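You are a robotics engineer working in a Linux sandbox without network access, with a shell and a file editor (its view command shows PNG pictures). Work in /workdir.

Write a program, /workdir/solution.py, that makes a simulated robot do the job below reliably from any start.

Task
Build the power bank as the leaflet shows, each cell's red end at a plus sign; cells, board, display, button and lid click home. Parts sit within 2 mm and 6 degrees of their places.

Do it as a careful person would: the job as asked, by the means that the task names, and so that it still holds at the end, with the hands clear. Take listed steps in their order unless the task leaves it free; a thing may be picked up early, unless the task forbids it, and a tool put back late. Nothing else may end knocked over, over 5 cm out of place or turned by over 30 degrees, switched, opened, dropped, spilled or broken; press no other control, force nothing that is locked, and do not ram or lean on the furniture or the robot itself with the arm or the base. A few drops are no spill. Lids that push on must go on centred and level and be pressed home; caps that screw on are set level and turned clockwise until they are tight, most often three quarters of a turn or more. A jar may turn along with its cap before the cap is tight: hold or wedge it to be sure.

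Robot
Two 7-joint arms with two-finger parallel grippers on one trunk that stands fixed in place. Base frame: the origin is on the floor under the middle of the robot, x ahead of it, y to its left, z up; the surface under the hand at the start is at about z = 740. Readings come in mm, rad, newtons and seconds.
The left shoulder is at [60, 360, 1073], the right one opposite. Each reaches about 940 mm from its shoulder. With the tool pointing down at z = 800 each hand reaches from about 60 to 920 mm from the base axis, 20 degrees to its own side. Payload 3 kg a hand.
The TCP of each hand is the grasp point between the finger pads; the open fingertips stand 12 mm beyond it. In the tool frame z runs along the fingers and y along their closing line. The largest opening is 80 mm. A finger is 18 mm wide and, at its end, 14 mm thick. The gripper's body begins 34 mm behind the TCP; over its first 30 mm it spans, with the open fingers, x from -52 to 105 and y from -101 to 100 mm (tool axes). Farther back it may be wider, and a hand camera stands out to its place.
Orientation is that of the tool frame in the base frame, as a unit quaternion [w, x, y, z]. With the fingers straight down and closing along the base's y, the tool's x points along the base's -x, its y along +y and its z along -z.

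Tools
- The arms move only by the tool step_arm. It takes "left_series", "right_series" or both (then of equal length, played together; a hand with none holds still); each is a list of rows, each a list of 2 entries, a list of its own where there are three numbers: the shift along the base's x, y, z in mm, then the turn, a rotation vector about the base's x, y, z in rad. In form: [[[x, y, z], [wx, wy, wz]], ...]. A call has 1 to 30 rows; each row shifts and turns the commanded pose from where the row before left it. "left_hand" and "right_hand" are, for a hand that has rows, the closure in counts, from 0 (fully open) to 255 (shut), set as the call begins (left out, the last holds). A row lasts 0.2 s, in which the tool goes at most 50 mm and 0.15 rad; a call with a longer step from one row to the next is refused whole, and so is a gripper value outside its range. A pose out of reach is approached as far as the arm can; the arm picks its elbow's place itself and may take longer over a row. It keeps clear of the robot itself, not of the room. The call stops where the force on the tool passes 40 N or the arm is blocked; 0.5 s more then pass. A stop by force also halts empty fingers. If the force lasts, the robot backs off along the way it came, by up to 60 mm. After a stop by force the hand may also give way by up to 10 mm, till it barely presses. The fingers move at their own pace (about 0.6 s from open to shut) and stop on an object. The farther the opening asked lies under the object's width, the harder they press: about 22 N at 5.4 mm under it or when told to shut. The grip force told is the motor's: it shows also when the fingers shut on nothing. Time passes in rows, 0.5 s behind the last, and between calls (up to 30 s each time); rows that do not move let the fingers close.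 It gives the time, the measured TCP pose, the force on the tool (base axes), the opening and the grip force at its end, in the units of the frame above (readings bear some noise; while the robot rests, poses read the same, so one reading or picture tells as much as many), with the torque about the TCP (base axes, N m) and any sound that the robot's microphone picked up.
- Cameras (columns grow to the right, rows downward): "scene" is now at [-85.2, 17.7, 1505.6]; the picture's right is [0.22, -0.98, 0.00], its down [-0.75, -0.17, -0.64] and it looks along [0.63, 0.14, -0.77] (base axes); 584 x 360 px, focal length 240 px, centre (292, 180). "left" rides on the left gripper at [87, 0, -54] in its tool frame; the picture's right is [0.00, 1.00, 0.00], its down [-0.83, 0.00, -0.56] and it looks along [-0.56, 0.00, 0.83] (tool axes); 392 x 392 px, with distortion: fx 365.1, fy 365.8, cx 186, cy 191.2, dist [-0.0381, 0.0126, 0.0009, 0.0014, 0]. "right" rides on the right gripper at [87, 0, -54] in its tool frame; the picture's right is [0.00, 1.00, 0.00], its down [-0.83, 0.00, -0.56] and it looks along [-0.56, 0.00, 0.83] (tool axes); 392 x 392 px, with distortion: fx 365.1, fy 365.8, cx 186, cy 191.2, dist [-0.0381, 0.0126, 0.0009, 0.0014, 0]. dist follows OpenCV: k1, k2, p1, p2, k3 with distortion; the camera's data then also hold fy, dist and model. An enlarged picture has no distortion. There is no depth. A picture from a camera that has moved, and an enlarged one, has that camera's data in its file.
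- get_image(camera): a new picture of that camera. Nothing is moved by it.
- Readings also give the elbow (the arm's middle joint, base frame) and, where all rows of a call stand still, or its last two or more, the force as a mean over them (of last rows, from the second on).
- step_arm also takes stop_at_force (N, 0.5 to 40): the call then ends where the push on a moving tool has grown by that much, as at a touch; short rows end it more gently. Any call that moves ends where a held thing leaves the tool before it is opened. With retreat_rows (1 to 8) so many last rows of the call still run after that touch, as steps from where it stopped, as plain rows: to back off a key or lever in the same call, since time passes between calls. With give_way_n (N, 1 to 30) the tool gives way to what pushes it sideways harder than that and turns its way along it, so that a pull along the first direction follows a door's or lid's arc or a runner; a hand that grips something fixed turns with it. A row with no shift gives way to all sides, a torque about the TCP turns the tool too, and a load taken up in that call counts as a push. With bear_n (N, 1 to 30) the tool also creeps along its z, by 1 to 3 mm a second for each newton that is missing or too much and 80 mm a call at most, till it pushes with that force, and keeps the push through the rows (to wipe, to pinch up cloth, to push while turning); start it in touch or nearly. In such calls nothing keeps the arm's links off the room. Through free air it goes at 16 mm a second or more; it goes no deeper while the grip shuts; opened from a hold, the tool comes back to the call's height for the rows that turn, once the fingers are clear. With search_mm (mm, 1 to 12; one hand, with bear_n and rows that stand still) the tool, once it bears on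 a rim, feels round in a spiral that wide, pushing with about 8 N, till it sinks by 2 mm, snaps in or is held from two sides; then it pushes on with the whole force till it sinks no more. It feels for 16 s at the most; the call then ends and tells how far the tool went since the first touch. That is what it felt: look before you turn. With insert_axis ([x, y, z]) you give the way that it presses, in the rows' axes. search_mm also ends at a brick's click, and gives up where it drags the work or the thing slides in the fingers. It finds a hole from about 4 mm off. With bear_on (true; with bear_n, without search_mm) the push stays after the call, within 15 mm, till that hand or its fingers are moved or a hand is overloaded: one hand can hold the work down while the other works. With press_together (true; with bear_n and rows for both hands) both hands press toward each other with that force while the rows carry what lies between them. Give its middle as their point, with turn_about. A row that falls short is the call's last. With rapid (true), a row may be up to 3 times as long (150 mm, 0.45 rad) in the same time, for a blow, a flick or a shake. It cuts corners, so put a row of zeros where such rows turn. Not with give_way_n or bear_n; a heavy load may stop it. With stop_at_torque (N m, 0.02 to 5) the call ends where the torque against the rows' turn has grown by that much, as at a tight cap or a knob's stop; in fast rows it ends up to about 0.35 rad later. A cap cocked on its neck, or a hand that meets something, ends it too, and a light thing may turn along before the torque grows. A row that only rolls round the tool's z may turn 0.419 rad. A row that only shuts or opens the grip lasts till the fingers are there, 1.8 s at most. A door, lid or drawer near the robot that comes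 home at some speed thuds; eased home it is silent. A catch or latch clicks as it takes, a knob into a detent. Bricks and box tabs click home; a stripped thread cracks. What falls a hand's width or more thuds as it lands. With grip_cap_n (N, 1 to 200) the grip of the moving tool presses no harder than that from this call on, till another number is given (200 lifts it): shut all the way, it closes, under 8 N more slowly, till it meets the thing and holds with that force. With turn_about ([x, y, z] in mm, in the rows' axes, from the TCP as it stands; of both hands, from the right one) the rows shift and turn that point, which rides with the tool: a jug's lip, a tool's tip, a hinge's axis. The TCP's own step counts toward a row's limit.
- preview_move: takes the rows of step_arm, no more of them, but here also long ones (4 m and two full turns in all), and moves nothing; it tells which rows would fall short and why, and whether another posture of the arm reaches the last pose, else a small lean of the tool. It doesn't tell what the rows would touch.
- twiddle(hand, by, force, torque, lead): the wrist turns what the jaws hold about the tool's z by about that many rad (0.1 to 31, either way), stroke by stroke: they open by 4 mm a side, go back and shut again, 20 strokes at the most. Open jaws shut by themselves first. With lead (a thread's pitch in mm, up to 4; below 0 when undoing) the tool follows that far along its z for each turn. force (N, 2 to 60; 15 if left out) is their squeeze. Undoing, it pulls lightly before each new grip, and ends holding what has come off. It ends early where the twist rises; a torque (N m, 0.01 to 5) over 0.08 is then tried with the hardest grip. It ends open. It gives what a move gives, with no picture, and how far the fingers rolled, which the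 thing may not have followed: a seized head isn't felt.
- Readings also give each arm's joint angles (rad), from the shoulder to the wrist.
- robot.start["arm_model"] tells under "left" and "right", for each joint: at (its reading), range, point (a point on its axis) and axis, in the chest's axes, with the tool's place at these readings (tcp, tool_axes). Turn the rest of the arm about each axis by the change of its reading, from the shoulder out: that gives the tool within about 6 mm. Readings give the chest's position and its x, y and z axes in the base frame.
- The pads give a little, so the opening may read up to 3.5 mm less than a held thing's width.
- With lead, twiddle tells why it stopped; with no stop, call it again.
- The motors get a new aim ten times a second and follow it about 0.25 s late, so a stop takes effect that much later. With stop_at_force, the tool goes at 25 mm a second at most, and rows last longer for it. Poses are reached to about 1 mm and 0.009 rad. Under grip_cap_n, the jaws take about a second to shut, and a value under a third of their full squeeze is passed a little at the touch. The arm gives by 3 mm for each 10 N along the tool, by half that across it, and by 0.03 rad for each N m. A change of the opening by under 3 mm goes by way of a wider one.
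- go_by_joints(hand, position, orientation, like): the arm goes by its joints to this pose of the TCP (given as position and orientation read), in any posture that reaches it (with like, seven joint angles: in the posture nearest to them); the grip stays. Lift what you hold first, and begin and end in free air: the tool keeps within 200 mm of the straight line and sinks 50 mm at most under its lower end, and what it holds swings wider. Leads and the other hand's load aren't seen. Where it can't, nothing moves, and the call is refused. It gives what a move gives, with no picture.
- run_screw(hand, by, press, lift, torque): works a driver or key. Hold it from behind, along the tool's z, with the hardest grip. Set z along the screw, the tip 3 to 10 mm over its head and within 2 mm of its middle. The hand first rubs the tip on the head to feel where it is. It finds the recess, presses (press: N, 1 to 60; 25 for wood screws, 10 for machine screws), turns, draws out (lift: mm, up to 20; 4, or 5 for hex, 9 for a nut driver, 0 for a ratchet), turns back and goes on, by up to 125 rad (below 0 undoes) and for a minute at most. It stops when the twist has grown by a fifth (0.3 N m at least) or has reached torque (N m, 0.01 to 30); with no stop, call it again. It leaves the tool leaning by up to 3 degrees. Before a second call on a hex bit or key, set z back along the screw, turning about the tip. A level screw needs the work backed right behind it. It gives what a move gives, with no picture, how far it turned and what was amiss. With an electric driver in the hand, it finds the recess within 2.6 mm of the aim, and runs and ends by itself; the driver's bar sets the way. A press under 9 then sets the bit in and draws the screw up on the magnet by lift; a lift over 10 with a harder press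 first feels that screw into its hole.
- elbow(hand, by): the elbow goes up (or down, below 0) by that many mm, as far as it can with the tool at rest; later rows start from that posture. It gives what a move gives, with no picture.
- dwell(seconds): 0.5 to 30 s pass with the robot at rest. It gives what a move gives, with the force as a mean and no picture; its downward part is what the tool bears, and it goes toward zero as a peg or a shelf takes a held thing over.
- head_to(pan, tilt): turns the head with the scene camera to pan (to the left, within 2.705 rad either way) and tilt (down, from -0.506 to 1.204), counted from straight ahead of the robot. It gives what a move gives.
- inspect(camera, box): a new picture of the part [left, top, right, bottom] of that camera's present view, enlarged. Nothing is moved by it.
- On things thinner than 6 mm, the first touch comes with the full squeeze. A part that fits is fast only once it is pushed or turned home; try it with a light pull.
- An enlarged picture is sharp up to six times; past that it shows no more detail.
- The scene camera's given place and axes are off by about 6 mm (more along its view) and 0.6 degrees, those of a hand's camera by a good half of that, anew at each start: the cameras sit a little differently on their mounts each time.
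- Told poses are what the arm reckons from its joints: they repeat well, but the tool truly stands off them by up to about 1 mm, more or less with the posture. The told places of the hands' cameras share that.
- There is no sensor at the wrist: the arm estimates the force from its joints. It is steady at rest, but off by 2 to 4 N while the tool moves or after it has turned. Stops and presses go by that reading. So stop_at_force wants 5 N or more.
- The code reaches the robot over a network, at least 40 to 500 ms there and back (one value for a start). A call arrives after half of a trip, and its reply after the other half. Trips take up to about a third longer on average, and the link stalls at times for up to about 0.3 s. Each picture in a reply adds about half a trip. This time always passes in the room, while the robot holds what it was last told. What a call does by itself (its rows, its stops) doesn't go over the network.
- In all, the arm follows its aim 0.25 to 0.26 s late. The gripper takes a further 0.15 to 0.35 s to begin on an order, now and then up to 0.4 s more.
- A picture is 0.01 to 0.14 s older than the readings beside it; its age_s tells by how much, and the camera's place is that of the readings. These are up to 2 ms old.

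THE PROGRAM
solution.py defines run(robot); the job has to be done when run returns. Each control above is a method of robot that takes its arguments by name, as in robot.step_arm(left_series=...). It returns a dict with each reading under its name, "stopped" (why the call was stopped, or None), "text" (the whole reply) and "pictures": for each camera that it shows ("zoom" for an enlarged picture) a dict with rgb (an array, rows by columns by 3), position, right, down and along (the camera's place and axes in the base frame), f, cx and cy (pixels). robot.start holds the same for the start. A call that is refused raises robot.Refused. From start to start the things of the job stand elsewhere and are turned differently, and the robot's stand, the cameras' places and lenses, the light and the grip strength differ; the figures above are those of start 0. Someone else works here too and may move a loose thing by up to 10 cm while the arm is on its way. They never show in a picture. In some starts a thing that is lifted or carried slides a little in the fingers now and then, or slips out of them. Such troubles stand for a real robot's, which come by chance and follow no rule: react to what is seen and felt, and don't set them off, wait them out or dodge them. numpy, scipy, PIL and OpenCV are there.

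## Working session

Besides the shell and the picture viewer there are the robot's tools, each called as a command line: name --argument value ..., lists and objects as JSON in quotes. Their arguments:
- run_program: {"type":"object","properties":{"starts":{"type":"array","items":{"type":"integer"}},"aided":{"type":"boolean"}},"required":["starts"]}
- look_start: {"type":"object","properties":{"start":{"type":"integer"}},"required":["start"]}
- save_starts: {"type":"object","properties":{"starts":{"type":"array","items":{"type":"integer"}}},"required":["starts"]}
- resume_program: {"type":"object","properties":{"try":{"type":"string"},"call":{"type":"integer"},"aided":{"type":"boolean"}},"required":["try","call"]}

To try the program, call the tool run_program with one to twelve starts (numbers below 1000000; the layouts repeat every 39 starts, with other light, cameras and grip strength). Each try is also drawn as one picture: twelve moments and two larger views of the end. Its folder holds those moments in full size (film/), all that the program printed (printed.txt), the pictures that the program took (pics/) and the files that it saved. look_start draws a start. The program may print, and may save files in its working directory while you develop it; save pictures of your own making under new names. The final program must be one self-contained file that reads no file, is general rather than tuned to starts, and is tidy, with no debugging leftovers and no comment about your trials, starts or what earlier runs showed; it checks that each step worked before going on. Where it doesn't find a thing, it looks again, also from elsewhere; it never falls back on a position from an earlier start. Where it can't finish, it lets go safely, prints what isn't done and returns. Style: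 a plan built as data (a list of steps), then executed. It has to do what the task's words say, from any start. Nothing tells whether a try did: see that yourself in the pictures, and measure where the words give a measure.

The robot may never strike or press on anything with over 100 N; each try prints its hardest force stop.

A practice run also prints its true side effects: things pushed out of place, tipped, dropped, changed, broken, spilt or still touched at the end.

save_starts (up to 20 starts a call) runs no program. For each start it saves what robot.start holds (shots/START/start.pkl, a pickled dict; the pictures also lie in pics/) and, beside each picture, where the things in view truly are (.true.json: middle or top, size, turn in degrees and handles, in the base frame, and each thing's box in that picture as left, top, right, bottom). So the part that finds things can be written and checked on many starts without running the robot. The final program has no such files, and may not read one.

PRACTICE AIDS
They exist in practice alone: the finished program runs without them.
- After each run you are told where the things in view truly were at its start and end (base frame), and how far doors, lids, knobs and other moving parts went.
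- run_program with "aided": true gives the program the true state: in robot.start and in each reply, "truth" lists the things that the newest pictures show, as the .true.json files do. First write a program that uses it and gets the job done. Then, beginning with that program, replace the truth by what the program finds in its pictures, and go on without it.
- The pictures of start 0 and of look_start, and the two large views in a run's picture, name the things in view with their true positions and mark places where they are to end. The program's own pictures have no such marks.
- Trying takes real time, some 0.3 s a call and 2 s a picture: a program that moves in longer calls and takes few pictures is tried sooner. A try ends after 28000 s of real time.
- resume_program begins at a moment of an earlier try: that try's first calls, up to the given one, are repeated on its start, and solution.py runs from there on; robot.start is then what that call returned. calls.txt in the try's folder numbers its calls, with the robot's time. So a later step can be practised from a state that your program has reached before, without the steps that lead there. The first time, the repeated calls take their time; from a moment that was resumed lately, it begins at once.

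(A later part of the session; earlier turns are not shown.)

```bash
cd /workdir; wc -l src/*; cat dev/build.sh; cat src/50_scene.py
```

```text
   13 src/00_head.py
  390 src/10_core.py
  173 src/20_shapes.py
  206 src/25_finding.py
  169 src/30_hand.py
  161 src/40_plan.py
  268 src/50_scene.py
  471 src/60_builder.py
 1851 total
#!/bin/bash
# usage: build.sh [extra files]  -> solution.py from src/[0-3]* + extras, or all of src when no extras
cd /workdir
python3 - "$@" <<'P'
import sys,glob
extra=sys.argv[1:]
files=sorted(glob.glob('src/*.py'))
if extra and extra[0]=='--low': files=[f for f in files if f[4] in '0123']; extra=extra[1:]
open('solution.py','w').write('\n\n\n'.join(open(f).read().strip('\n') for f in files+extra)+'\n')
P
python3 -m py_compile solution.py && wc -l solution.py
# ---------------------------------------------------------------- what is known of the table

class Choice(NamedTuple):
    """A way to take a part and where to bring it."""
    cost: float
    hand: Hand
    grip: Grip
    opening: float
    goal: np.ndarray


NO_WAY = Choice(np.inf, None, None, 0.0, None)


class Offset(NamedTuple):
    """How a part lies off its place: mm beside and over it, and degrees turned."""
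    beside: float
    over: float
    turned: float
    support: float

    def within(self, beside, over, turned):
        return self.support > 0.4 and self.beside < beside and self.over < over and self.turned < turned


class Scene:
    """Where the case and the loose parts were seen, what the case holds, and what a hand can do there."""

    def __init__(self, hands):
        self.hands = hands
        self.bench = None
        self.case = None
        self.assembly = CASE.shape
        self.loose = Counter([CASE, *(step.kind for step in PLAN)])
        self.seen = {kind: [] for kind in KINDS}
        self.seated = []
        self.failed = []
        self.upset = set()
        self.last_at = {}

    def shape_of(self, kind):
        return self.assembly if kind is CASE else kind.shape

    def seat(self, step):
        self.assembly = self.assembly.with_part(step.kind.shape, pose(p=step.home))
        self.seated.append(step)
        self.loose[step.kind] -= 1
        self.forget(step.kind, self.case @ pose(p=step.home))
        self.failed = []
        self.upset.discard(step.kind)

    def near_mat(self, T):
        return self.bench.at(self.bench.vicinity, T[None, :3, 3])[0] > 0

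    def trust(self, kind, T):
        """Off the mat there is much that only looks like a part, and the case has much that looks like a toppled one."""
        return 0.55 if not self.near_mat(T) else 0.7 if kind.rest(T).degrees and self.on_case(kind, T, 8) else 1.0

    def sightings(self, kind, view):
        """Where a wide view shows a loose part of this kind: upright, or in any rest once such a part may have toppled."""
        count = self.loose[kind]
        patterns = [Pattern(self.assembly, np.eye(4))] if kind is CASE else [rest.pattern for rest in kind.rests]
        found = [s for pattern in patterns[:None if kind in self.upset else 1] if count for s in pattern.find(view, self.bench, count + 2)]
        found = [Fit(s.T, s.support * self.trust(kind, s.T)) for s in found]
        return [s for s in found if s.support > 0.3]

    def appeal(self, step, sighting):
        """Which sighting to go for: the surest, and of several parts first one that lies on the case, then a handy one."""
        if self.loose[step.kind] == 1:
            return sighting.support
        cost = -15 if self.on_case(step.kind, sighting.T, 20) else min(self.direct(step, sighting.T, sighting.T).cost, 9)
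        return min(sighting.support, 0.7) - 0.01 * cost

    def case_shows_through(self, kind, T, view):
        """Whether a close view shows the case's edges where a part at this pose would hide them."""
        if kind is CASE or not self.on_case(kind, T, 25):
            return False
        probes = Probes(view, self.assembly, fit(self.assembly, self.case, view, doubt(1.5, (0.1, 0.1, 0.9))).T)
        behind = kind.shape.hides(apply(inverse(T), 2 * probes.points - view.eye), apply(inverse(T), view.eye), 0.4)
        return behind.sum() > 4 and probes.nearest(0.25)[1][behind].mean() > 0.63

    def note(self, view):
        """Takes over what a wide view shows, in place of what was seen there before."""
        self.bench.note(view)
        for kind in KINDS:
            new = self.sightings(kind, view)
            old = [s for s in self.seen[kind] if not view.shows(kind.corners(s.T))]
            self.seen[kind] = []
            for sighting in sorted(new + old, key=lambda s: -s.support):
                if not any(kind.overlap(sighting.T, s.T) for s in self.seen[kind]):
                    self.seen[kind].append(sighting)
            if kind in (CASE, CELL, PORT):
                for sighting in sorted(new, key=lambda s: -s.support)[:self.loose[kind]]:
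                    if sighting.support > 0.5:
                        strike_out(view, self.shape_of(kind), sighting.T)
            if kind is CASE and self.case is not None:
                strike_out(view, self.assembly, self.case)

    def forget(self, kind, T):
        self.seen[kind] = [s for s in self.seen[kind] if not kind.overlap(s.T, T)]

    def over_case(self, point, border=0.0):
        """Whether this point lies in or over the case, or within this border of it."""
        return self.case is not None and (np.abs(apply(inverse(self.case), point)[:2]) - border < (95, 25)).all()

    def on_case(self, kind, T, border=0.0):
        return self.over_case(kind.middle(T), border)

    def hiders(self, kind, T):
        return [(self.assembly, self.case)] if kind is not CASE and self.on_case(kind, T) else []

    def surroundings(self, step):
        """Corners of the stretch of the case that a step's part goes into."""
        half = max(np.ptp(step.kind.shape.corners()[:, 0]) / 2 + 8, 25)
        xs = np.clip(step.home[0] + np.array([-half, half]), -92, 92)
        return apply(self.case, list(product(xs, (-25, 25), (0, 20))))

    def things(self, but, at):
        """Shapes and poses of all that lies about, without the part of this kind at this pose."""
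        found = [] if but is CASE or self.case is None else [(self.assembly, self.case)]
        for kind in KINDS[1:]:
            others = [s for s in self.seen[kind] if kind is not but or not kind.overlap(s.T, at)]
            found += [(kind.shape, s.T) for s in others[:self.loose[kind] - (kind is but)] if s.support > 0.4]
        return found

    def crowding(self, T, opening, things):
        """A cost for how near the gripper comes to things on its way down to this pose; infinite for table and wall."""
        points, body = apply(T, gripper_points(opening)), apply(T, BODY_POINTS)
        gap = self.bench.wall_gap(points).min()
        if points[:, 2].min() < TABLE + 0.3 or gap < -6 or self.bench.wall_gap(body).min() < 8:
            return np.inf
        if (self.bench.at(self.bench.bare, body[body[:, 2] < TABLE + 14]) < 1).any():
            return 30.0
        low = points[points[:, 2] < TABLE + 45]
        costs = (cost for margin, cost in ((0.3, 30.0), (2.5, 4.0), (5.0, 1.0)) if any(covers(*thing, low, margin) for thing in things))
        return next(costs, 0.0) + max(0.0, 8 - gap) / 2

    def effort(self, hand, T, opening, things):
        """A cost for bringing this hand's tool to this pose."""
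        strain = hand.strain(T)
        if strain == np.inf:
            return strain
        again = sum(6 if h is hand and angle_between(T, F) < 12 else 3 for h, F in self.failed
                    if np.linalg.norm((T - F)[:2, 3]) < 9 and abs(T[:3, 1] @ F[:3, 1]) > 0.97)
        return strain + again + self.crowding(T, opening, things)

    def takings(self, kind, T, some_grips, P):
        """The ways to take the part that now lies at P, where it lies at T, with one of these grips; the cheapest first."""
        things, found = self.things(kind, P), []
        room = self.bench.room([], [kind.corners(P)]) if kind in self.upset and kind.base(T) < TABLE + 2 else None
        for grip, (spare, cost) in product(some_grips, ((13, 0), (7, 1.5))):
            opening = min(grip.width + spare, WIDEST)
            points = apply(T @ grip.G, gripper_points(opening))
            if room is not None:
                cost += max(0, 7 - self.bench.at(room, points[points[:, 2] < TABLE + 12]).min(initial=7))
            if not covers(self.shape_of(kind), T, points, 0.3):
                found += [Choice(cost + grip.cost + self.effort(hand, T @ grip.G, opening, things), hand, grip, opening, None)
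                          for hand in self.hands]
        return sorted((c for c in found if c.cost < np.inf), key=lambda c: c.cost)

    def cheapest(self, takings, goals, things):
        """The best of these takings with the best of these goals, each of which comes with a cost."""
        best = NO_WAY
        for taking, (goal, cost) in product(takings, goals):
            if taking.cost + cost < best.cost:
                cost += taking.cost + self.effort(taking.hand, goal @ taking.grip.G, taking.grip.width + 6, things)
                best = min(best, taking._replace(cost=cost, goal=goal), key=lambda c: c.cost)
        return best

    def direct(self, step, T, P):
        """The best way to take the part that now lies at P straight to its place in the case, from where it lies at T."""
        goals = [(self.case @ home, 0) for home in step.homes()]
        things = [thing for thing in self.things(step.kind, P) if thing[0] is not self.assembly]
        return self.cheapest(self.takings(step.kind, T, step.kind.setting, P), goals, things)

    def offset(self, step, found):
        """How a part that was seen lies off this step's place."""
        kind, part, home = step.kind, inverse(self.case) @ found.T, step.homes()[0]
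        shift = kind.middle(part) - kind.middle(home)
        return Offset(np.linalg.norm(shift[:2]), shift[2], kind.degrees_between(part, home), found.support)

    def awkwardness(self, kind, places, P):
        """What it costs to have the part that now lies at P at each of these places, and the room round it there."""
        half = kind.rest(P).extent / 2
        ground = spread_out(lattice([(-half[0], half[0]), (-half[1], half[1]), (0, 0)], 17), places)
        taken = [apply(T, shape.corners()) for shape, T in self.things(kind, P)]
        room = self.bench.at(self.bench.room(taken, [kind.corners(P)] * (kind in (CASE, LID))), ground).min(1)
        ends = spread_out(np.outer(SIDES, [half[0], 0, 0]), places)
        beyond = np.array([np.linalg.norm(ends[..., :2] - h.shoulder[:2], axis=2).max(1) - h.REACH + 20 for h in self.hands])
        cost = np.clip(beyond / 5 + 1, 0, 4).sum(0) + np.clip(beyond.min(0) / 2, 0, None)
        cost += np.clip(115 - self.bench.wall_gap(ends).min(1), 0, None) / 3 + np.clip(26 - room, 0, None) / 5
        return cost, room

    def spots(self, kind, P, count):
        """Some handy places on the bare mat for the part at P, as poses with their costs."""
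        places = np.array(list(product(np.arange(self.bench.front + 20, 800, 14), np.arange(-300, 400, 14), [TABLE], range(0, 180, 15))))
        cost, room = self.awkwardness(kind, places, P)
        places, cost = places[room > 6], (cost + np.linalg.norm(places[:, :2] - P[:2, 3], axis=1) / 300)[room > 6]
        rest = kind.rest(P)
        goals = [(places[k] + [0, 0, 0, half], cost[k]) for k in apart(places, -cost, count, 40, 40) for half in (0, 180)]
        return [(flat(*place) @ rest.T, cost + abs(wrap(place[3] - rest.under(P)[3])) / 180) for place, cost in goals]

    def unhandiness(self, kind, T, P):
        return self.awkwardness(kind, kind.rest(T).under(T)[None], P)[0][0]

    def move(self, kind, P, goals):
        return self.cheapest(self.takings(kind, P, kind.rest(P).moving, P), goals, self.things(kind, P))

    def case_move(self, now):
        """The best way to a place where the case is handier for both hands than it is now."""
        return self.move(CASE, self.case, [(T, cost) for T, cost in self.spots(CASE, self.case, 10) if cost < now - 0.5])

    def case_aside(self):
        """The best way to a handy place for the case that lies well off its present one."""
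        return self.move(CASE, self.case, [(T, cost) for T, cost in self.spots(CASE, self.case, 30) if distance(T, self.case) > 60])

    def top(self, x):
        """The least height at which shut fingers pass across the case at this x, clear of all that is seated."""
        return next(z for z in np.arange(12, 40, 0.5) if not covers(self.assembly, np.eye(4), lattice([(x - 11, x + 11), (-25, 25), (z, z)], 2), 1.2))

    def pull(self, kind, P):
        """The best way to draw a part that no grip can take toward the robot: hooked from behind, or else pinched as it lies."""
        things, now, found = self.things(kind, P), self.unhandiness(kind, P, P), [NO_WAY]
        pinches = grips([(*kind.middle(P)[:2] - (4, 0), TABLE + 1.5)], range(-30, 31, 10), WIDEST, (0, -15, -28), 4, P)
        for hand, hold in product(self.hands, kind.rest(P).hooks + pinches * (kind not in (CASE, LID))):
            tool = P @ hold.G
            way = unit(tool[:3, 0] * [1, 1, 0])
            goal = shifted(P, 40 * way)
            if way[0] < -0.5 and (then := self.unhandiness(kind, goal, P)) < now - 0.5:
                cost = hold.cost + self.effort(hand, tool, hold.width, things) + then / 4 + 4 * (1 + way[0])
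                found.append(Choice(cost, hand, hold, hold.width, goal))
        return min(found, key=lambda c: c.cost)

    def tip(self, kind, T, P):
        """The best way to tip the toppled part that now lies at P toward upright, where it lies at T."""
        rest = kind.rest(T)
        goals = [(flat(*rest.under(T)) @ tipped, cost) for tipped, cost in rest.tipped]
        return self.cheapest(self.takings(kind, T, rest.tipping, P), goals, self.things(kind, P))

    def detour(self, step, P):
        """The best way to bring the part at P nearer to going straight into the case: tipped up, or laid elsewhere."""
        kind = step.kind
        if kind.rest(P).degrees == 0:
            return self.move(kind, P, [(T, cost + self.direct(step, T, P).cost) for T, cost in self.spots(kind, P, 10)])
        ways = [self.move(kind, P, [(T, 3 + cost + self.tip(kind, T, P).cost) for T, cost in self.spots(kind, P, 80)])]
        if kind.base(P) < TABLE + 2 and self.near_mat(P):
            ways.append(self.tip(kind, P, P))
        return min(ways, key=lambda c: c.cost)

    def resting_places(self, hand, held):
        """Where a held part can be set down: where it lay, unless that was on the case, or on the bare mat."""
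        kind, things = held.kind, self.things(held.kind, held.origin)
        goals = [(T, cost + self.effort(hand, T @ held.grip.G, held.grip.width + 6, things)) for T, cost in self.spots(kind, held.origin, 6)]
        free = [T for T, cost in sorted(goals, key=lambda goal: goal[1]) if cost < np.inf]
        return free[:3] if self.on_case(kind, held.origin) else [held.origin, *free[:2]]

    def release_height(self, step, tool, width):
        """The least height over its place at which a part can be let go, the fingers clear of the case."""
        points = apply(tool, np.r_[gripper_points(width), gripper_points(width + 7)])
        heights = max(step.rests, 1) + np.arange(0, 6, 0.25)
        return next((h for h in heights if not covers(self.assembly, self.case, points + h * UP, 0.9)), None)


def covers(shape, T, points, margin):
    """Whether any of these points lies within or under a thing, grown by the margin."""
    points = apply(inverse(T), points)
    points = points[(np.abs(points - shape.middle()) < np.ptp(shape.corners(), axis=0) / 2 + 15).all(1)]
    return len(points) > 0 and shape.hides(points, 1e5 * T[2, :3], margin).any()
```

```bash
cd /workdir; cat src/60_builder.py
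```

```text
# ---------------------------------------------------------------- doing the work

class Mishap(Exception):
    """Something went otherwise than planned; the builder looks again and tries anew."""


class Held(NamedTuple):
    kind: Kind
    grip: Grip
    origin: np.ndarray
    inside: np.ndarray      # the part's pose in the tool frame


class Builder:
    ASIDES = (0, 0, 30, -30, 0, 55, -55, 30, -30, 0, 55, -55)
    CARRY = TABLE + 36.0
    HOVER = 28.0
    STATIONS = {"right": [(x, -60) for x in (390, 545, 700)] + [(x, -290) for x in (700, 545, 390)],
                "left": [(x, 170) for x in (390, 545, 700)] + [(x, 400) for x in (700, 545, 390)]}

    def __init__(self, robot):
        self.heard = set()
        self.hands = [Hand(robot, name, self.heard) for name in ("right", "left")]
        self.hand = self.hands[1]
        self.scene = Scene(self.hands)
        self.held = None
        self.aside = 0.0
        self.left_as_found = False

    # ---- moving

    def travel(self, goal, **options):
        """Up, across and down to the goal, keeping away from the leaflets."""
        hand, bench = self.hand, self.scene.bench
        outline = gripper_points(WIDEST)
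        if self.held:
            outline = np.r_[outline, self.held.kind.corners(self.held.inside)]
        ends = [shifted(T, max(0, self.CARRY - apply(T, outline)[:, 2].min()) * UP) for T in (hand.aim, goal)]
        way = [ends[0], ends[1], goal]
        if bench:
            radius = np.linalg.norm(outline[:, :2], axis=1).max()
            limit = bench.nearest_foot(ends[0][1, 3], ends[1][1, 3], radius) - radius
            if angle_between(*ends) > 8 or distance(*ends) > 150:
                way[1:1] = [shifted(T, [min(0, limit - T[0, 3]), 0, 0]) for T in ends]
        way = [b for a, b in zip([hand.aim] + way, way) if distance(a, b) > 0.1 or angle_between(a, b) > 0.1]
        if not hand.move(*way, **options):
            raise Mishap(f"the {hand.name} hand stopped on its way: {hand.reading['stopped']}")
        if options.get("rest", 4) and (distance(hand.T, goal) > 6 or angle_between(hand.T, goal) > 4):
            self.scene.failed.append((hand, goal))
            raise Mishap(f"the {hand.name} hand falls short")

    def park(self):
        self.travel(tool_pose(self.hand.parking, 0), opening=WIDEST)
        self.hand.tuck_elbow()

    def use(self, hand):
        if hand is not self.hand:
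            self.park()
            self.hand = hand

    # ---- looking

    def survey(self, heading=0.0):
        """Looks over the whole table with both hands."""
        views = []
        for hand in sorted(self.hands, key=lambda h: h is self.hand):
            self.use(hand)
            for x, y in self.STATIONS[hand.name]:
                if not hand.move(tool_pose((x, y, 937), heading), opening=WIDEST):
                    raise Mishap("the arm was stopped while looking round")
                if hand.correction is None:
                    hand.calibrate()
                views.append(read_colours(hand.look()))
        self.scene.bench = Bench(views)
        self.scene.seen = {kind: [] for kind in KINDS}
        for view in views:
            self.scene.note(view)

    def overlook(self, point, aside=0.0):
        """Brings a camera over this point, a hand's length away, and notes what lies there."""
        self.use(min(self.hands, key=lambda h: h.span(point) - 80 * (h is self.hand and h.span(point) < 780)))
        hand = self.hand
        heading = 0.6 * hand.bearing(point) + aside
        place = np.r_[point[:2], TABLE + 140] - about_z(heading) @ [45, 0, 0]
        place[:2] -= unit(place[:2] - hand.shoulder[:2]) * (hand.span(place) - np.clip(hand.span(place), hand.NEAREST + 25, hand.REACH - 25))
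        place[0] = min(place[0], self.scene.bench.nearest_foot(place[1], place[1], 110) - 45)
        self.travel(tool_pose(place, heading), opening=WIDEST)
        hand.tuck_elbow()
        view = read_colours(hand.look())
        self.scene.note(view)
        return view

    def confirm(self, kind, sighting):
        """The exact pose of a sighting, if an enlarged picture shows that kind's edges there."""
        scene, guess = self.scene, sighting.T
        view = self.hand.look(kind.corners(guess), 9)
        shape, others = scene.shape_of(kind), scene.hiders(kind, guess)

        def settle(T, tilt):
            found = fit(shape, T, view, view.doubt(T, 1.5 + 0.012 * kind.size, 7, (tilt, tilt, min(250 / kind.size, 7))), others)
            return fit(shape, kind.tidy(found.T), view, view.doubt(found.T, 0.7, 3, (tilt / 2, tilt / 2, 2)), others)

        upset = kind in scene.upset
        guesses = kind.ways_to_lie(guess, view.eye) if kind in (CASE, LID) or upset and len(kind.rests) > 1 else [guess]
        tilts = [(0.5, 0), (4, 0.07)] + [(12, 0.12)] * upset
        lying = [max(((settle(T, tilt), cost) for tilt, cost in tilts), key=lambda f: f[0].support - f[1])[0] for T in guesses]
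        leaning = [settle(tipped, 12) for T in guesses * upset for tipped in kind.ways_to_lean(T)]
        fits = lying + [Fit(f.T, f.support, 0.8 * f.evidence) for f in leaning if f.support > 0.62]
        for found in sorted(fits, key=lambda f: -f.evidence):
            plain = found.T[2, 2] > 0.96
            if found.support > max(0.45, 0.25 / sighting.support) and (plain or not scene.case_shows_through(kind, found.T, view)):
                return Fit(kind.grounded(kind.tidy(found.T), view.eye), sighting.support)
        return None

    def locate(self, kind, appeal=lambda sighting: sighting.support):
        """Finds a part of this kind, going by the appeal of its sightings; looks round anew and from other sides if need be."""
        scene = self.scene
        for again, aside in enumerate((self.aside, 35, -35)):
            if again:
                scene.upset.add(kind)
                self.survey(aside / 2)
            dismissed = []
            for _ in range(5):
                sightings = [s for s in scene.seen[kind] if all(distance(s.T, T) > 20 for T in dismissed)]
                if not sightings:
                    break
                guess = max(sightings, key=appeal)
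                wide = self.overlook(kind.middle(guess.T), aside)
                near = [s for s in scene.seen[kind] if wide.shows(kind.corners(s.T))]
                for sighting in sorted(near, key=lambda s: distance(s.T, guess.T) / 100 - s.support)[:2]:
                    found = self.confirm(kind, sighting)
                    scene.forget(kind, sighting.T)
                    if found or not again and not dismissed:
                        scene.last_at[kind] = wide.on_level(wide.project(kind.middle(sighting.T)), TABLE + 16)
                    if found:
                        scene.seen[kind].insert(0, found)
                        return found.T
                    dismissed.append(sighting.T)
                if not near:
                    dismissed.append(guess.T)
        raise Mishap(f"no {kind.name} is to be seen")

    def see_case(self, view, others=()):
        """Takes the case's pose anew from a close view; returns whether it shows there."""
        scene, fits = self.scene, []
        for size in (1.5, 4.5):
            if not fits or fits[0].support < 0.48:
                fits.append(fit(scene.assembly, scene.case, view, doubt((size, size, 1.2), (0.1, 0.1, 0.6 * size)), others))
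        found = max(fits, key=lambda f: f.support - 0.01 * distance(f.T, scene.case))
        shows = found.support > 0.28 and found.evidence > 15
        if shows:
            scene.case = found.T
        return shows

    def expect_case(self, view, others=()):
        if not self.see_case(view, others):
            self.scene.case = None
            raise Mishap("the case is not where it was")

    def hover(self, tools, look_at, others=()):
        """Brings the handier empty hand to one of these poses in the case's frame, and sees the case at these points."""
        scene = self.scene
        hand, tool = min(product(self.hands, [scene.case @ T for T in tools]), key=lambda way: scene.effort(*way, 50, []))
        self.use(hand)
        self.travel(tool, opening=50)
        self.expect_case(hand.look(look_at, 8), others)

    def see_held(self, view):
        """Takes the held part's pose in the fingers anew from a close view."""
        kind, guess = self.held.kind, view.tool @ self.held.inside
        unsure = doubt((1.2, 0.3, 1.2), (0.7, min(6.0, 300 / kind.size), 0.7), view.tool)
        found = max((fit(kind.shape, guess, view, unsure * size) for size in (1, 3)), key=lambda f: f.support - 0.02 * distance(f.T, guess))
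        if found.support < 0.33 and found.evidence < 0:
            raise Mishap(f"the {kind.name} does not show between the fingers")
        self.held = self.held._replace(inside=inverse(view.tool) @ kind.tidy(found.T))
        return found.T

    # ---- handling

    def pick(self, kind, P, choice):
        """Looks at the part once more from close by, takes it and lifts it."""
        self.use(choice.hand)
        hand, grip, shape = self.hand, choice.grip, self.scene.shape_of(kind)
        if self.scene.bench.left - P[1, 3] < 250:
            self.travel(shifted(P @ grip.G, 115 * UP), opening=choice.opening)
            hand.tuck_elbow()
        self.travel(shifted(P @ grip.G, 30 * UP), opening=choice.opening)
        view = hand.look(kind.corners(P), 8)
        unsure = doubt((1.5, 1.5, 2), (1.5, 2.5 if kind.size < 100 else 1, min(2, 100 / kind.size)), P)
        found = max((fit(shape, P, view, unsure * size, self.scene.hiders(kind, P)) for size in (1, 2.5)), key=lambda f: f.support)
        if found.support < 0.48:
            raise Mishap(f"the {kind.name} is not where it was")
        P = kind.grounded(found.T, view.eye) if kind.rest(P).degrees else kind.tidy(found.T)
        tool = P @ grip.G
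        self.scene.failed.append((hand, tool))
        hand.move(shifted(tool, 22 * UP), stride=10, rest=1)
        if not hand.move(tool, stride=4, stop_at_force=9) and distance(hand.T, tool) > 2:
            hand.rise(30)
            raise Mishap(f"the fingers met something on their way to the {kind.name}")
        hand.set_opening(0)
        if not -4.5 < hand.opening - grip.width < 2.5:
            hand.set_opening(choice.opening)
            hand.rise(30)
            raise Mishap(f"the fingers did not close on the {kind.name} as they should")
        self.scene.failed.pop()
        self.scene.forget(kind, P)
        self.scene.last_at.pop(kind, None)
        self.held = Held(kind, grip, P, inverse(hand.T) @ P)
        self.left_as_found = False
        hand.rise(20, stride=8, rest=0)
        self.heard.discard("snap")

    def carry(self, goal):
        """Brings the held part to this pose; gently, since what falls rolls on at the pace it was carried at."""
        self.travel(goal @ inverse(self.held.inside), stride=15)
        if self.hand.opening < 0.5 * self.held.grip.width - 1.2:
            raise Mishap(f"the {self.held.kind.name} left the fingers")

    def lower(self, goal):
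        """Lowers the held part to this pose without turning it; returns the height that it stopped short by."""
        hand, kind = self.hand, self.held.kind
        end = kind.middle(goal) - (hand.T @ self.held.inside)[:3, :3] @ kind.shape.middle() - hand.T[:3, :3] @ self.held.inside[:3, 3]
        if hand.slide(end + 8 * UP, stride=3, rest=2, stop_at_force=7):
            hand.slide(end, stride=1.5, stop_at_force=7)
        return hand.T[2, 3] - end[2]

    def let_go(self, place):
        self.hand.set_opening(min(self.held.grip.width + 6, WIDEST))
        self.scene.seen[self.held.kind].insert(0, Fit(place, 1.0))
        self.held = None
        self.hand.rise(28)

    def put_down(self, goal):
        """Sets the held part on the table at this pose."""
        self.carry(shifted(goal, 25 * UP))
        if self.lower(goal) > 6:
            self.hand.rise(20)
            self.scene.bench.cover(self.held.kind.corners(goal))
            raise Mishap(f"something lies where the {self.held.kind.name} was to be set down")
        self.let_go(goal)

    def pull(self, kind, P, choice):
        """Sets the fingers behind or round a part and draws it along the table."""
        if choice.cost == np.inf:
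            raise Mishap(f"no hand can reach the {kind.name}")
        self.use(choice.hand)
        hand, tool = self.hand, P @ choice.grip.G
        self.travel(shifted(tool, 25 * UP), opening=choice.opening)
        if hand.move(tool, stride=3, stop_at_force=7):
            hand.set_opening(0)
            hand.move(choice.goal @ choice.grip.G, stride=3, stop_at_force=9)
            hand.set_opening(choice.opening)
            hand.slide(hand.aim[:3, 3] + 4 * unit(P[:3, 3] - choice.goal[:3, 3]), rest=1)
        else:
            self.scene.failed.append((hand, tool))
        hand.rise(30)

    def align(self, step, goal_in_case, beyond):
        """Holds the part over its place, as the camera shows both."""
        hand, scene, kind = self.hand, self.scene, step.kind
        lift = self.HOVER - kind.corners(goal_in_case)[:, 2].min()
        for _ in range(3):
            hover = shifted(scene.case @ goal_in_case, lift * UP)
            aside = -step.peek * (hover @ inverse(self.held.inside))[:3, 0]
            self.carry(shifted(hover, aside))
            view = hand.look(np.r_[kind.corners(hand.T @ self.held.inside), scene.surroundings(step)], 12)
            part = self.see_held(view)
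            self.expect_case(view, [(kind.shape, part)])
            wanted = shifted(scene.case @ goal_in_case, lift * UP)
            if distance(shifted(wanted, aside), part) < 3 and angle_between(wanted, part) < 3:
                break
        hand.move(shifted(wanted, -beyond * hand.aim[:3, 0]) @ inverse(self.held.inside), stride=8)

    def set_in(self, step, goal_in_case):
        """Lowers the held part into its place and lets it go; tries a little before and beyond it where it lands on a rim."""
        hand, scene = self.hand, self.scene
        for beyond in (0, 0, 0.8, -0.8):
            self.align(step, goal_in_case, beyond)
            goal = scene.case @ goal_in_case
            height = scene.release_height(step, goal @ inverse(self.held.inside), self.held.grip.width)
            if height is None:
                break
            if self.lower(shifted(goal, height * UP - beyond * hand.aim[:3, 0])) < 1.5 or "snap" in self.heard:
                return self.let_go(goal)
            hand.rise(15)
        scene.failed.append((hand, hand.aim))
        raise Mishap(f"the {step.kind.name} does not go into its place")

    def offset_of(self, step, height):
        """How the part lies off its place, as a close picture shows it."""
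        scene, kind = self.scene, step.kind
        view = self.hand.look(scene.surroundings(step), 8)
        guess = shifted(scene.case @ step.homes()[0], height * UP)
        found = fit(kind.shape, guess, view, doubt((1, 1, 1.5), min(3, 200 / kind.size)), [(scene.assembly, scene.case)])
        self.see_case(view, [(kind.shape, found.T)])
        return scene.offset(step, found)

    def press(self, points, force):
        """Presses on these points of the case's frame with shut fingers, and comes back."""
        hand, start = self.hand, self.hand.aim
        hand.set_opening(0)
        for end in apply(self.scene.case, points) + FINGERTIP * UP:
            hand.slide(end + 11 * UP, stride=15, rest=1)
            if force:
                hand.slide(end - (4 + 0.3 * force) * UP, stride=1.5, stop_at_force=force)
            elif hand.slide(end + 4 * UP, stride=1.5, stop_at_force=6):
                for height in np.arange(3.5, -6, -0.5):
                    if "snap" not in self.heard:
                        hand.slide(end + height * UP, rest=2)
            hand.slide(end + 14 * UP, stride=8, rest=0)
        hand.move(start, stride=10, opening=50)

    def finish(self, step):
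        """Presses the part home, till it has clicked if it is one that clicks, and sees that it sits in its place."""
        name = step.kind.name
        offset = self.offset_of(step, step.rests)
        if "snap" not in self.heard and not offset.within(3, step.rests + 4, 12):
            raise Mishap(f"the {name} lies askew")
        if step.clicks or not offset.within(1.8, 1.5, 5):
            for force in step.forces:
                self.press(np.add(step.presses, step.home), force)
                if "snap" in self.heard:
                    break
            offset = self.offset_of(step, 0)
        if step.clicks and "snap" not in self.heard:
            raise Mishap(f"the {name} does not click home")
        if not (offset.within(3, 4, 6) or offset.support < 0.6 if step.clicks else offset.within(1.8, 1.8, 5.5)):
            raise Mishap(f"the {name} does not sit in its place")

    def refasten(self):
        """Presses on the charging board's edge, since a push on what sits on the board can pop it loose."""
        tools = [tool_pose(np.add(BOARD_EDGE, 48 * UP), heading) for heading in ACROSS]
        self.hover(tools, apply(self.scene.case, lattice([(40, 92), (-25, 25), (0, 20)], 60)))
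        self.press([BOARD_EDGE], 12)
        self.heard.clear()

    def brush(self, point):
        """Strokes across the case at this point with shut fingers, to push off what has fallen on it."""
        scene = self.scene
        x, y, _ = np.clip(apply(inverse(scene.case), point), -88, 88)
        start, end = ((x, np.copysign(1, y) * across, scene.top(x) + FINGERTIP) for across in (-42, 50))
        self.hover([tool_pose((x, 0, 60), heading) for heading in ACROSS], apply(scene.case, lattice([(x - 30, x + 30), (-25, 25), (0, 20)], 60)))
        hand = self.hand
        hand.slide(apply(scene.case, start) + 20 * UP, stride=15, opening=0)
        hand.slide(apply(scene.case, start), stride=3, stop_at_force=7)
        hand.slide(np.r_[apply(scene.case, end)[:2], hand.aim[2, 3]], stride=3, stop_at_force=7)
        hand.rise(30)
        self.overlook(apply(scene.case, end))

    # ---- the plan

    def shift(self, kind, P, choice):
        """Brings a part elsewhere on the table as chosen, or else pulls it nearer."""
        if choice.cost < np.inf:
            self.pick(kind, P, choice)
            self.put_down(choice.goal)
        else:
            self.pull(kind, P, self.scene.pull(kind, P))

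    def shift_case(self, choice):
        P, self.scene.case = self.scene.case, None
        self.shift(CASE, P, choice)

    def settle_case(self):
        """Finds the case and, if it lies awkwardly, moves it to where the hands can work on it."""
        scene = self.scene
        for _ in range(4):
            scene.case = self.locate(CASE)
            propped = apply(scene.case, CASE.shape.corners()[::2])[:, 2].max() > TABLE + 4
            now = scene.unhandiness(CASE, scene.case, scene.case) + 8 * propped
            choice = scene.case_move(now) if now > 2.5 else NO_WAY
            if choice.cost > 25 and now < 15:
                return
            self.shift_case(choice)
        raise Mishap("the case cannot be brought within reach")

    def move_case_off(self, point):
        """Sets the case elsewhere, away from a part that lies against it at this point."""
        choice = self.scene.case_aside()
        if choice.cost < np.inf:
            self.shift_case(choice)
            self.settle_case()
            self.overlook(point)

    def lies_in_place(self, step, P):
        """Whether the part at P has come to lie in its place already; a hand then stands over it."""
        scene = self.scene
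        if self.left_as_found and "snap" not in self.heard or not scene.offset(step, Fit(P, 1)).within(7, step.rests + 9, 15):
            return False
        tools = [shifted(home @ grip.G, 32 * UP) for home in step.homes() for grip in step.kind.setting]
        self.hover(tools, scene.surroundings(step), [(step.kind.shape, P)])
        self.left_as_found = "snap" in self.heard or self.offset_of(step, step.rests).within(2.5, step.rests + 3, 8)
        return self.left_as_found

    def place(self, step):
        """Finds a part for this step and sets it into its place; moves it or stands it up first where need be."""
        scene, kind = self.scene, step.kind
        for _ in range(7):
            P = self.locate(kind, lambda sighting: scene.appeal(step, sighting))
            if self.lies_in_place(step, P):
                del scene.last_at[kind]
                return
            direct = scene.direct(step, P, P)
            detour = scene.detour(step, P) if direct.cost > 9 else NO_WAY
            if direct.cost < detour.cost + 9:
                self.pick(kind, P, direct)
                return self.set_in(step, inverse(scene.case) @ direct.goal)
            self.shift(kind, P, detour)
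        raise Mishap(f"no hand can bring the {kind.name} to the case")

    def do(self, step, remedy):
        """One try at a step, with this remedy first if its part was last on or against the case."""
        scene = self.scene
        if scene.bench is None:
            self.survey()
        if scene.case is None:
            self.settle_case()
        if "pop" in self.heard and scene.loose[PORT] > scene.loose[BOARD]:
            self.refasten()
        if remedy and step.kind in scene.last_at and scene.over_case(scene.last_at[step.kind], 30):
            remedy(scene.last_at[step.kind])
        self.place(step)
        self.finish(step)
        scene.seat(step)
        self.heard.discard("snap")

    def recover(self):
        """Frees the hand after a mishap. What it still holds is set down; what it has lost is looked for."""
        hand, held = self.hand, self.held
        self.scene.upset.add(held.kind)
        hand.play([STILL] * 3)
        for goal in self.scene.resting_places(hand, held):
            if hand.opening > 1.5:
                with suppress(Mishap):
                    return self.put_down(goal)
        if hand.opening > 1.5:
            hand.slide(np.r_[hand.aim[:2, 3], TABLE + FINGERTIP + 2], stride=4, stop_at_force=7)
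        last = hand.T @ held.inside
        self.let_go(last)
        self.scene.last_at[held.kind] = held.kind.middle(last)
        with suppress(Mishap):
            self.overlook(held.kind.middle(last))

    def carry_out(self, step):
        """Tries a step several times, looking from another side each time; returns whether it is done."""
        remedies = cycle((None, None, self.brush, self.move_case_off))
        for tries, (self.aside, remedy) in enumerate(zip(self.ASIDES, remedies), 1):
            try:
                self.do(step, remedy)
                return True
            except (Mishap, self.hand.robot.Refused) as mishap:
                print(f"{step.title}: {mishap}")
                self.scene.upset.add(step.kind)
                if self.held:
                    self.recover()
                self.hand.tuck_elbow()
                if tries % 4 == 0:
                    self.scene.bench = None
        return False

    def build(self):
        """Works through the plan and clears the hands; returns the steps that are not done."""
        done = len(list(takewhile(self.carry_out, PLAN)))
        with suppress(Mishap):
            self.park()
        return PLAN[done:]


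def run(robot):
    left = Builder(robot).build()
    print("Not done: " + ", ".join(step.title for step in left) if left else "The power bank is built.")
```

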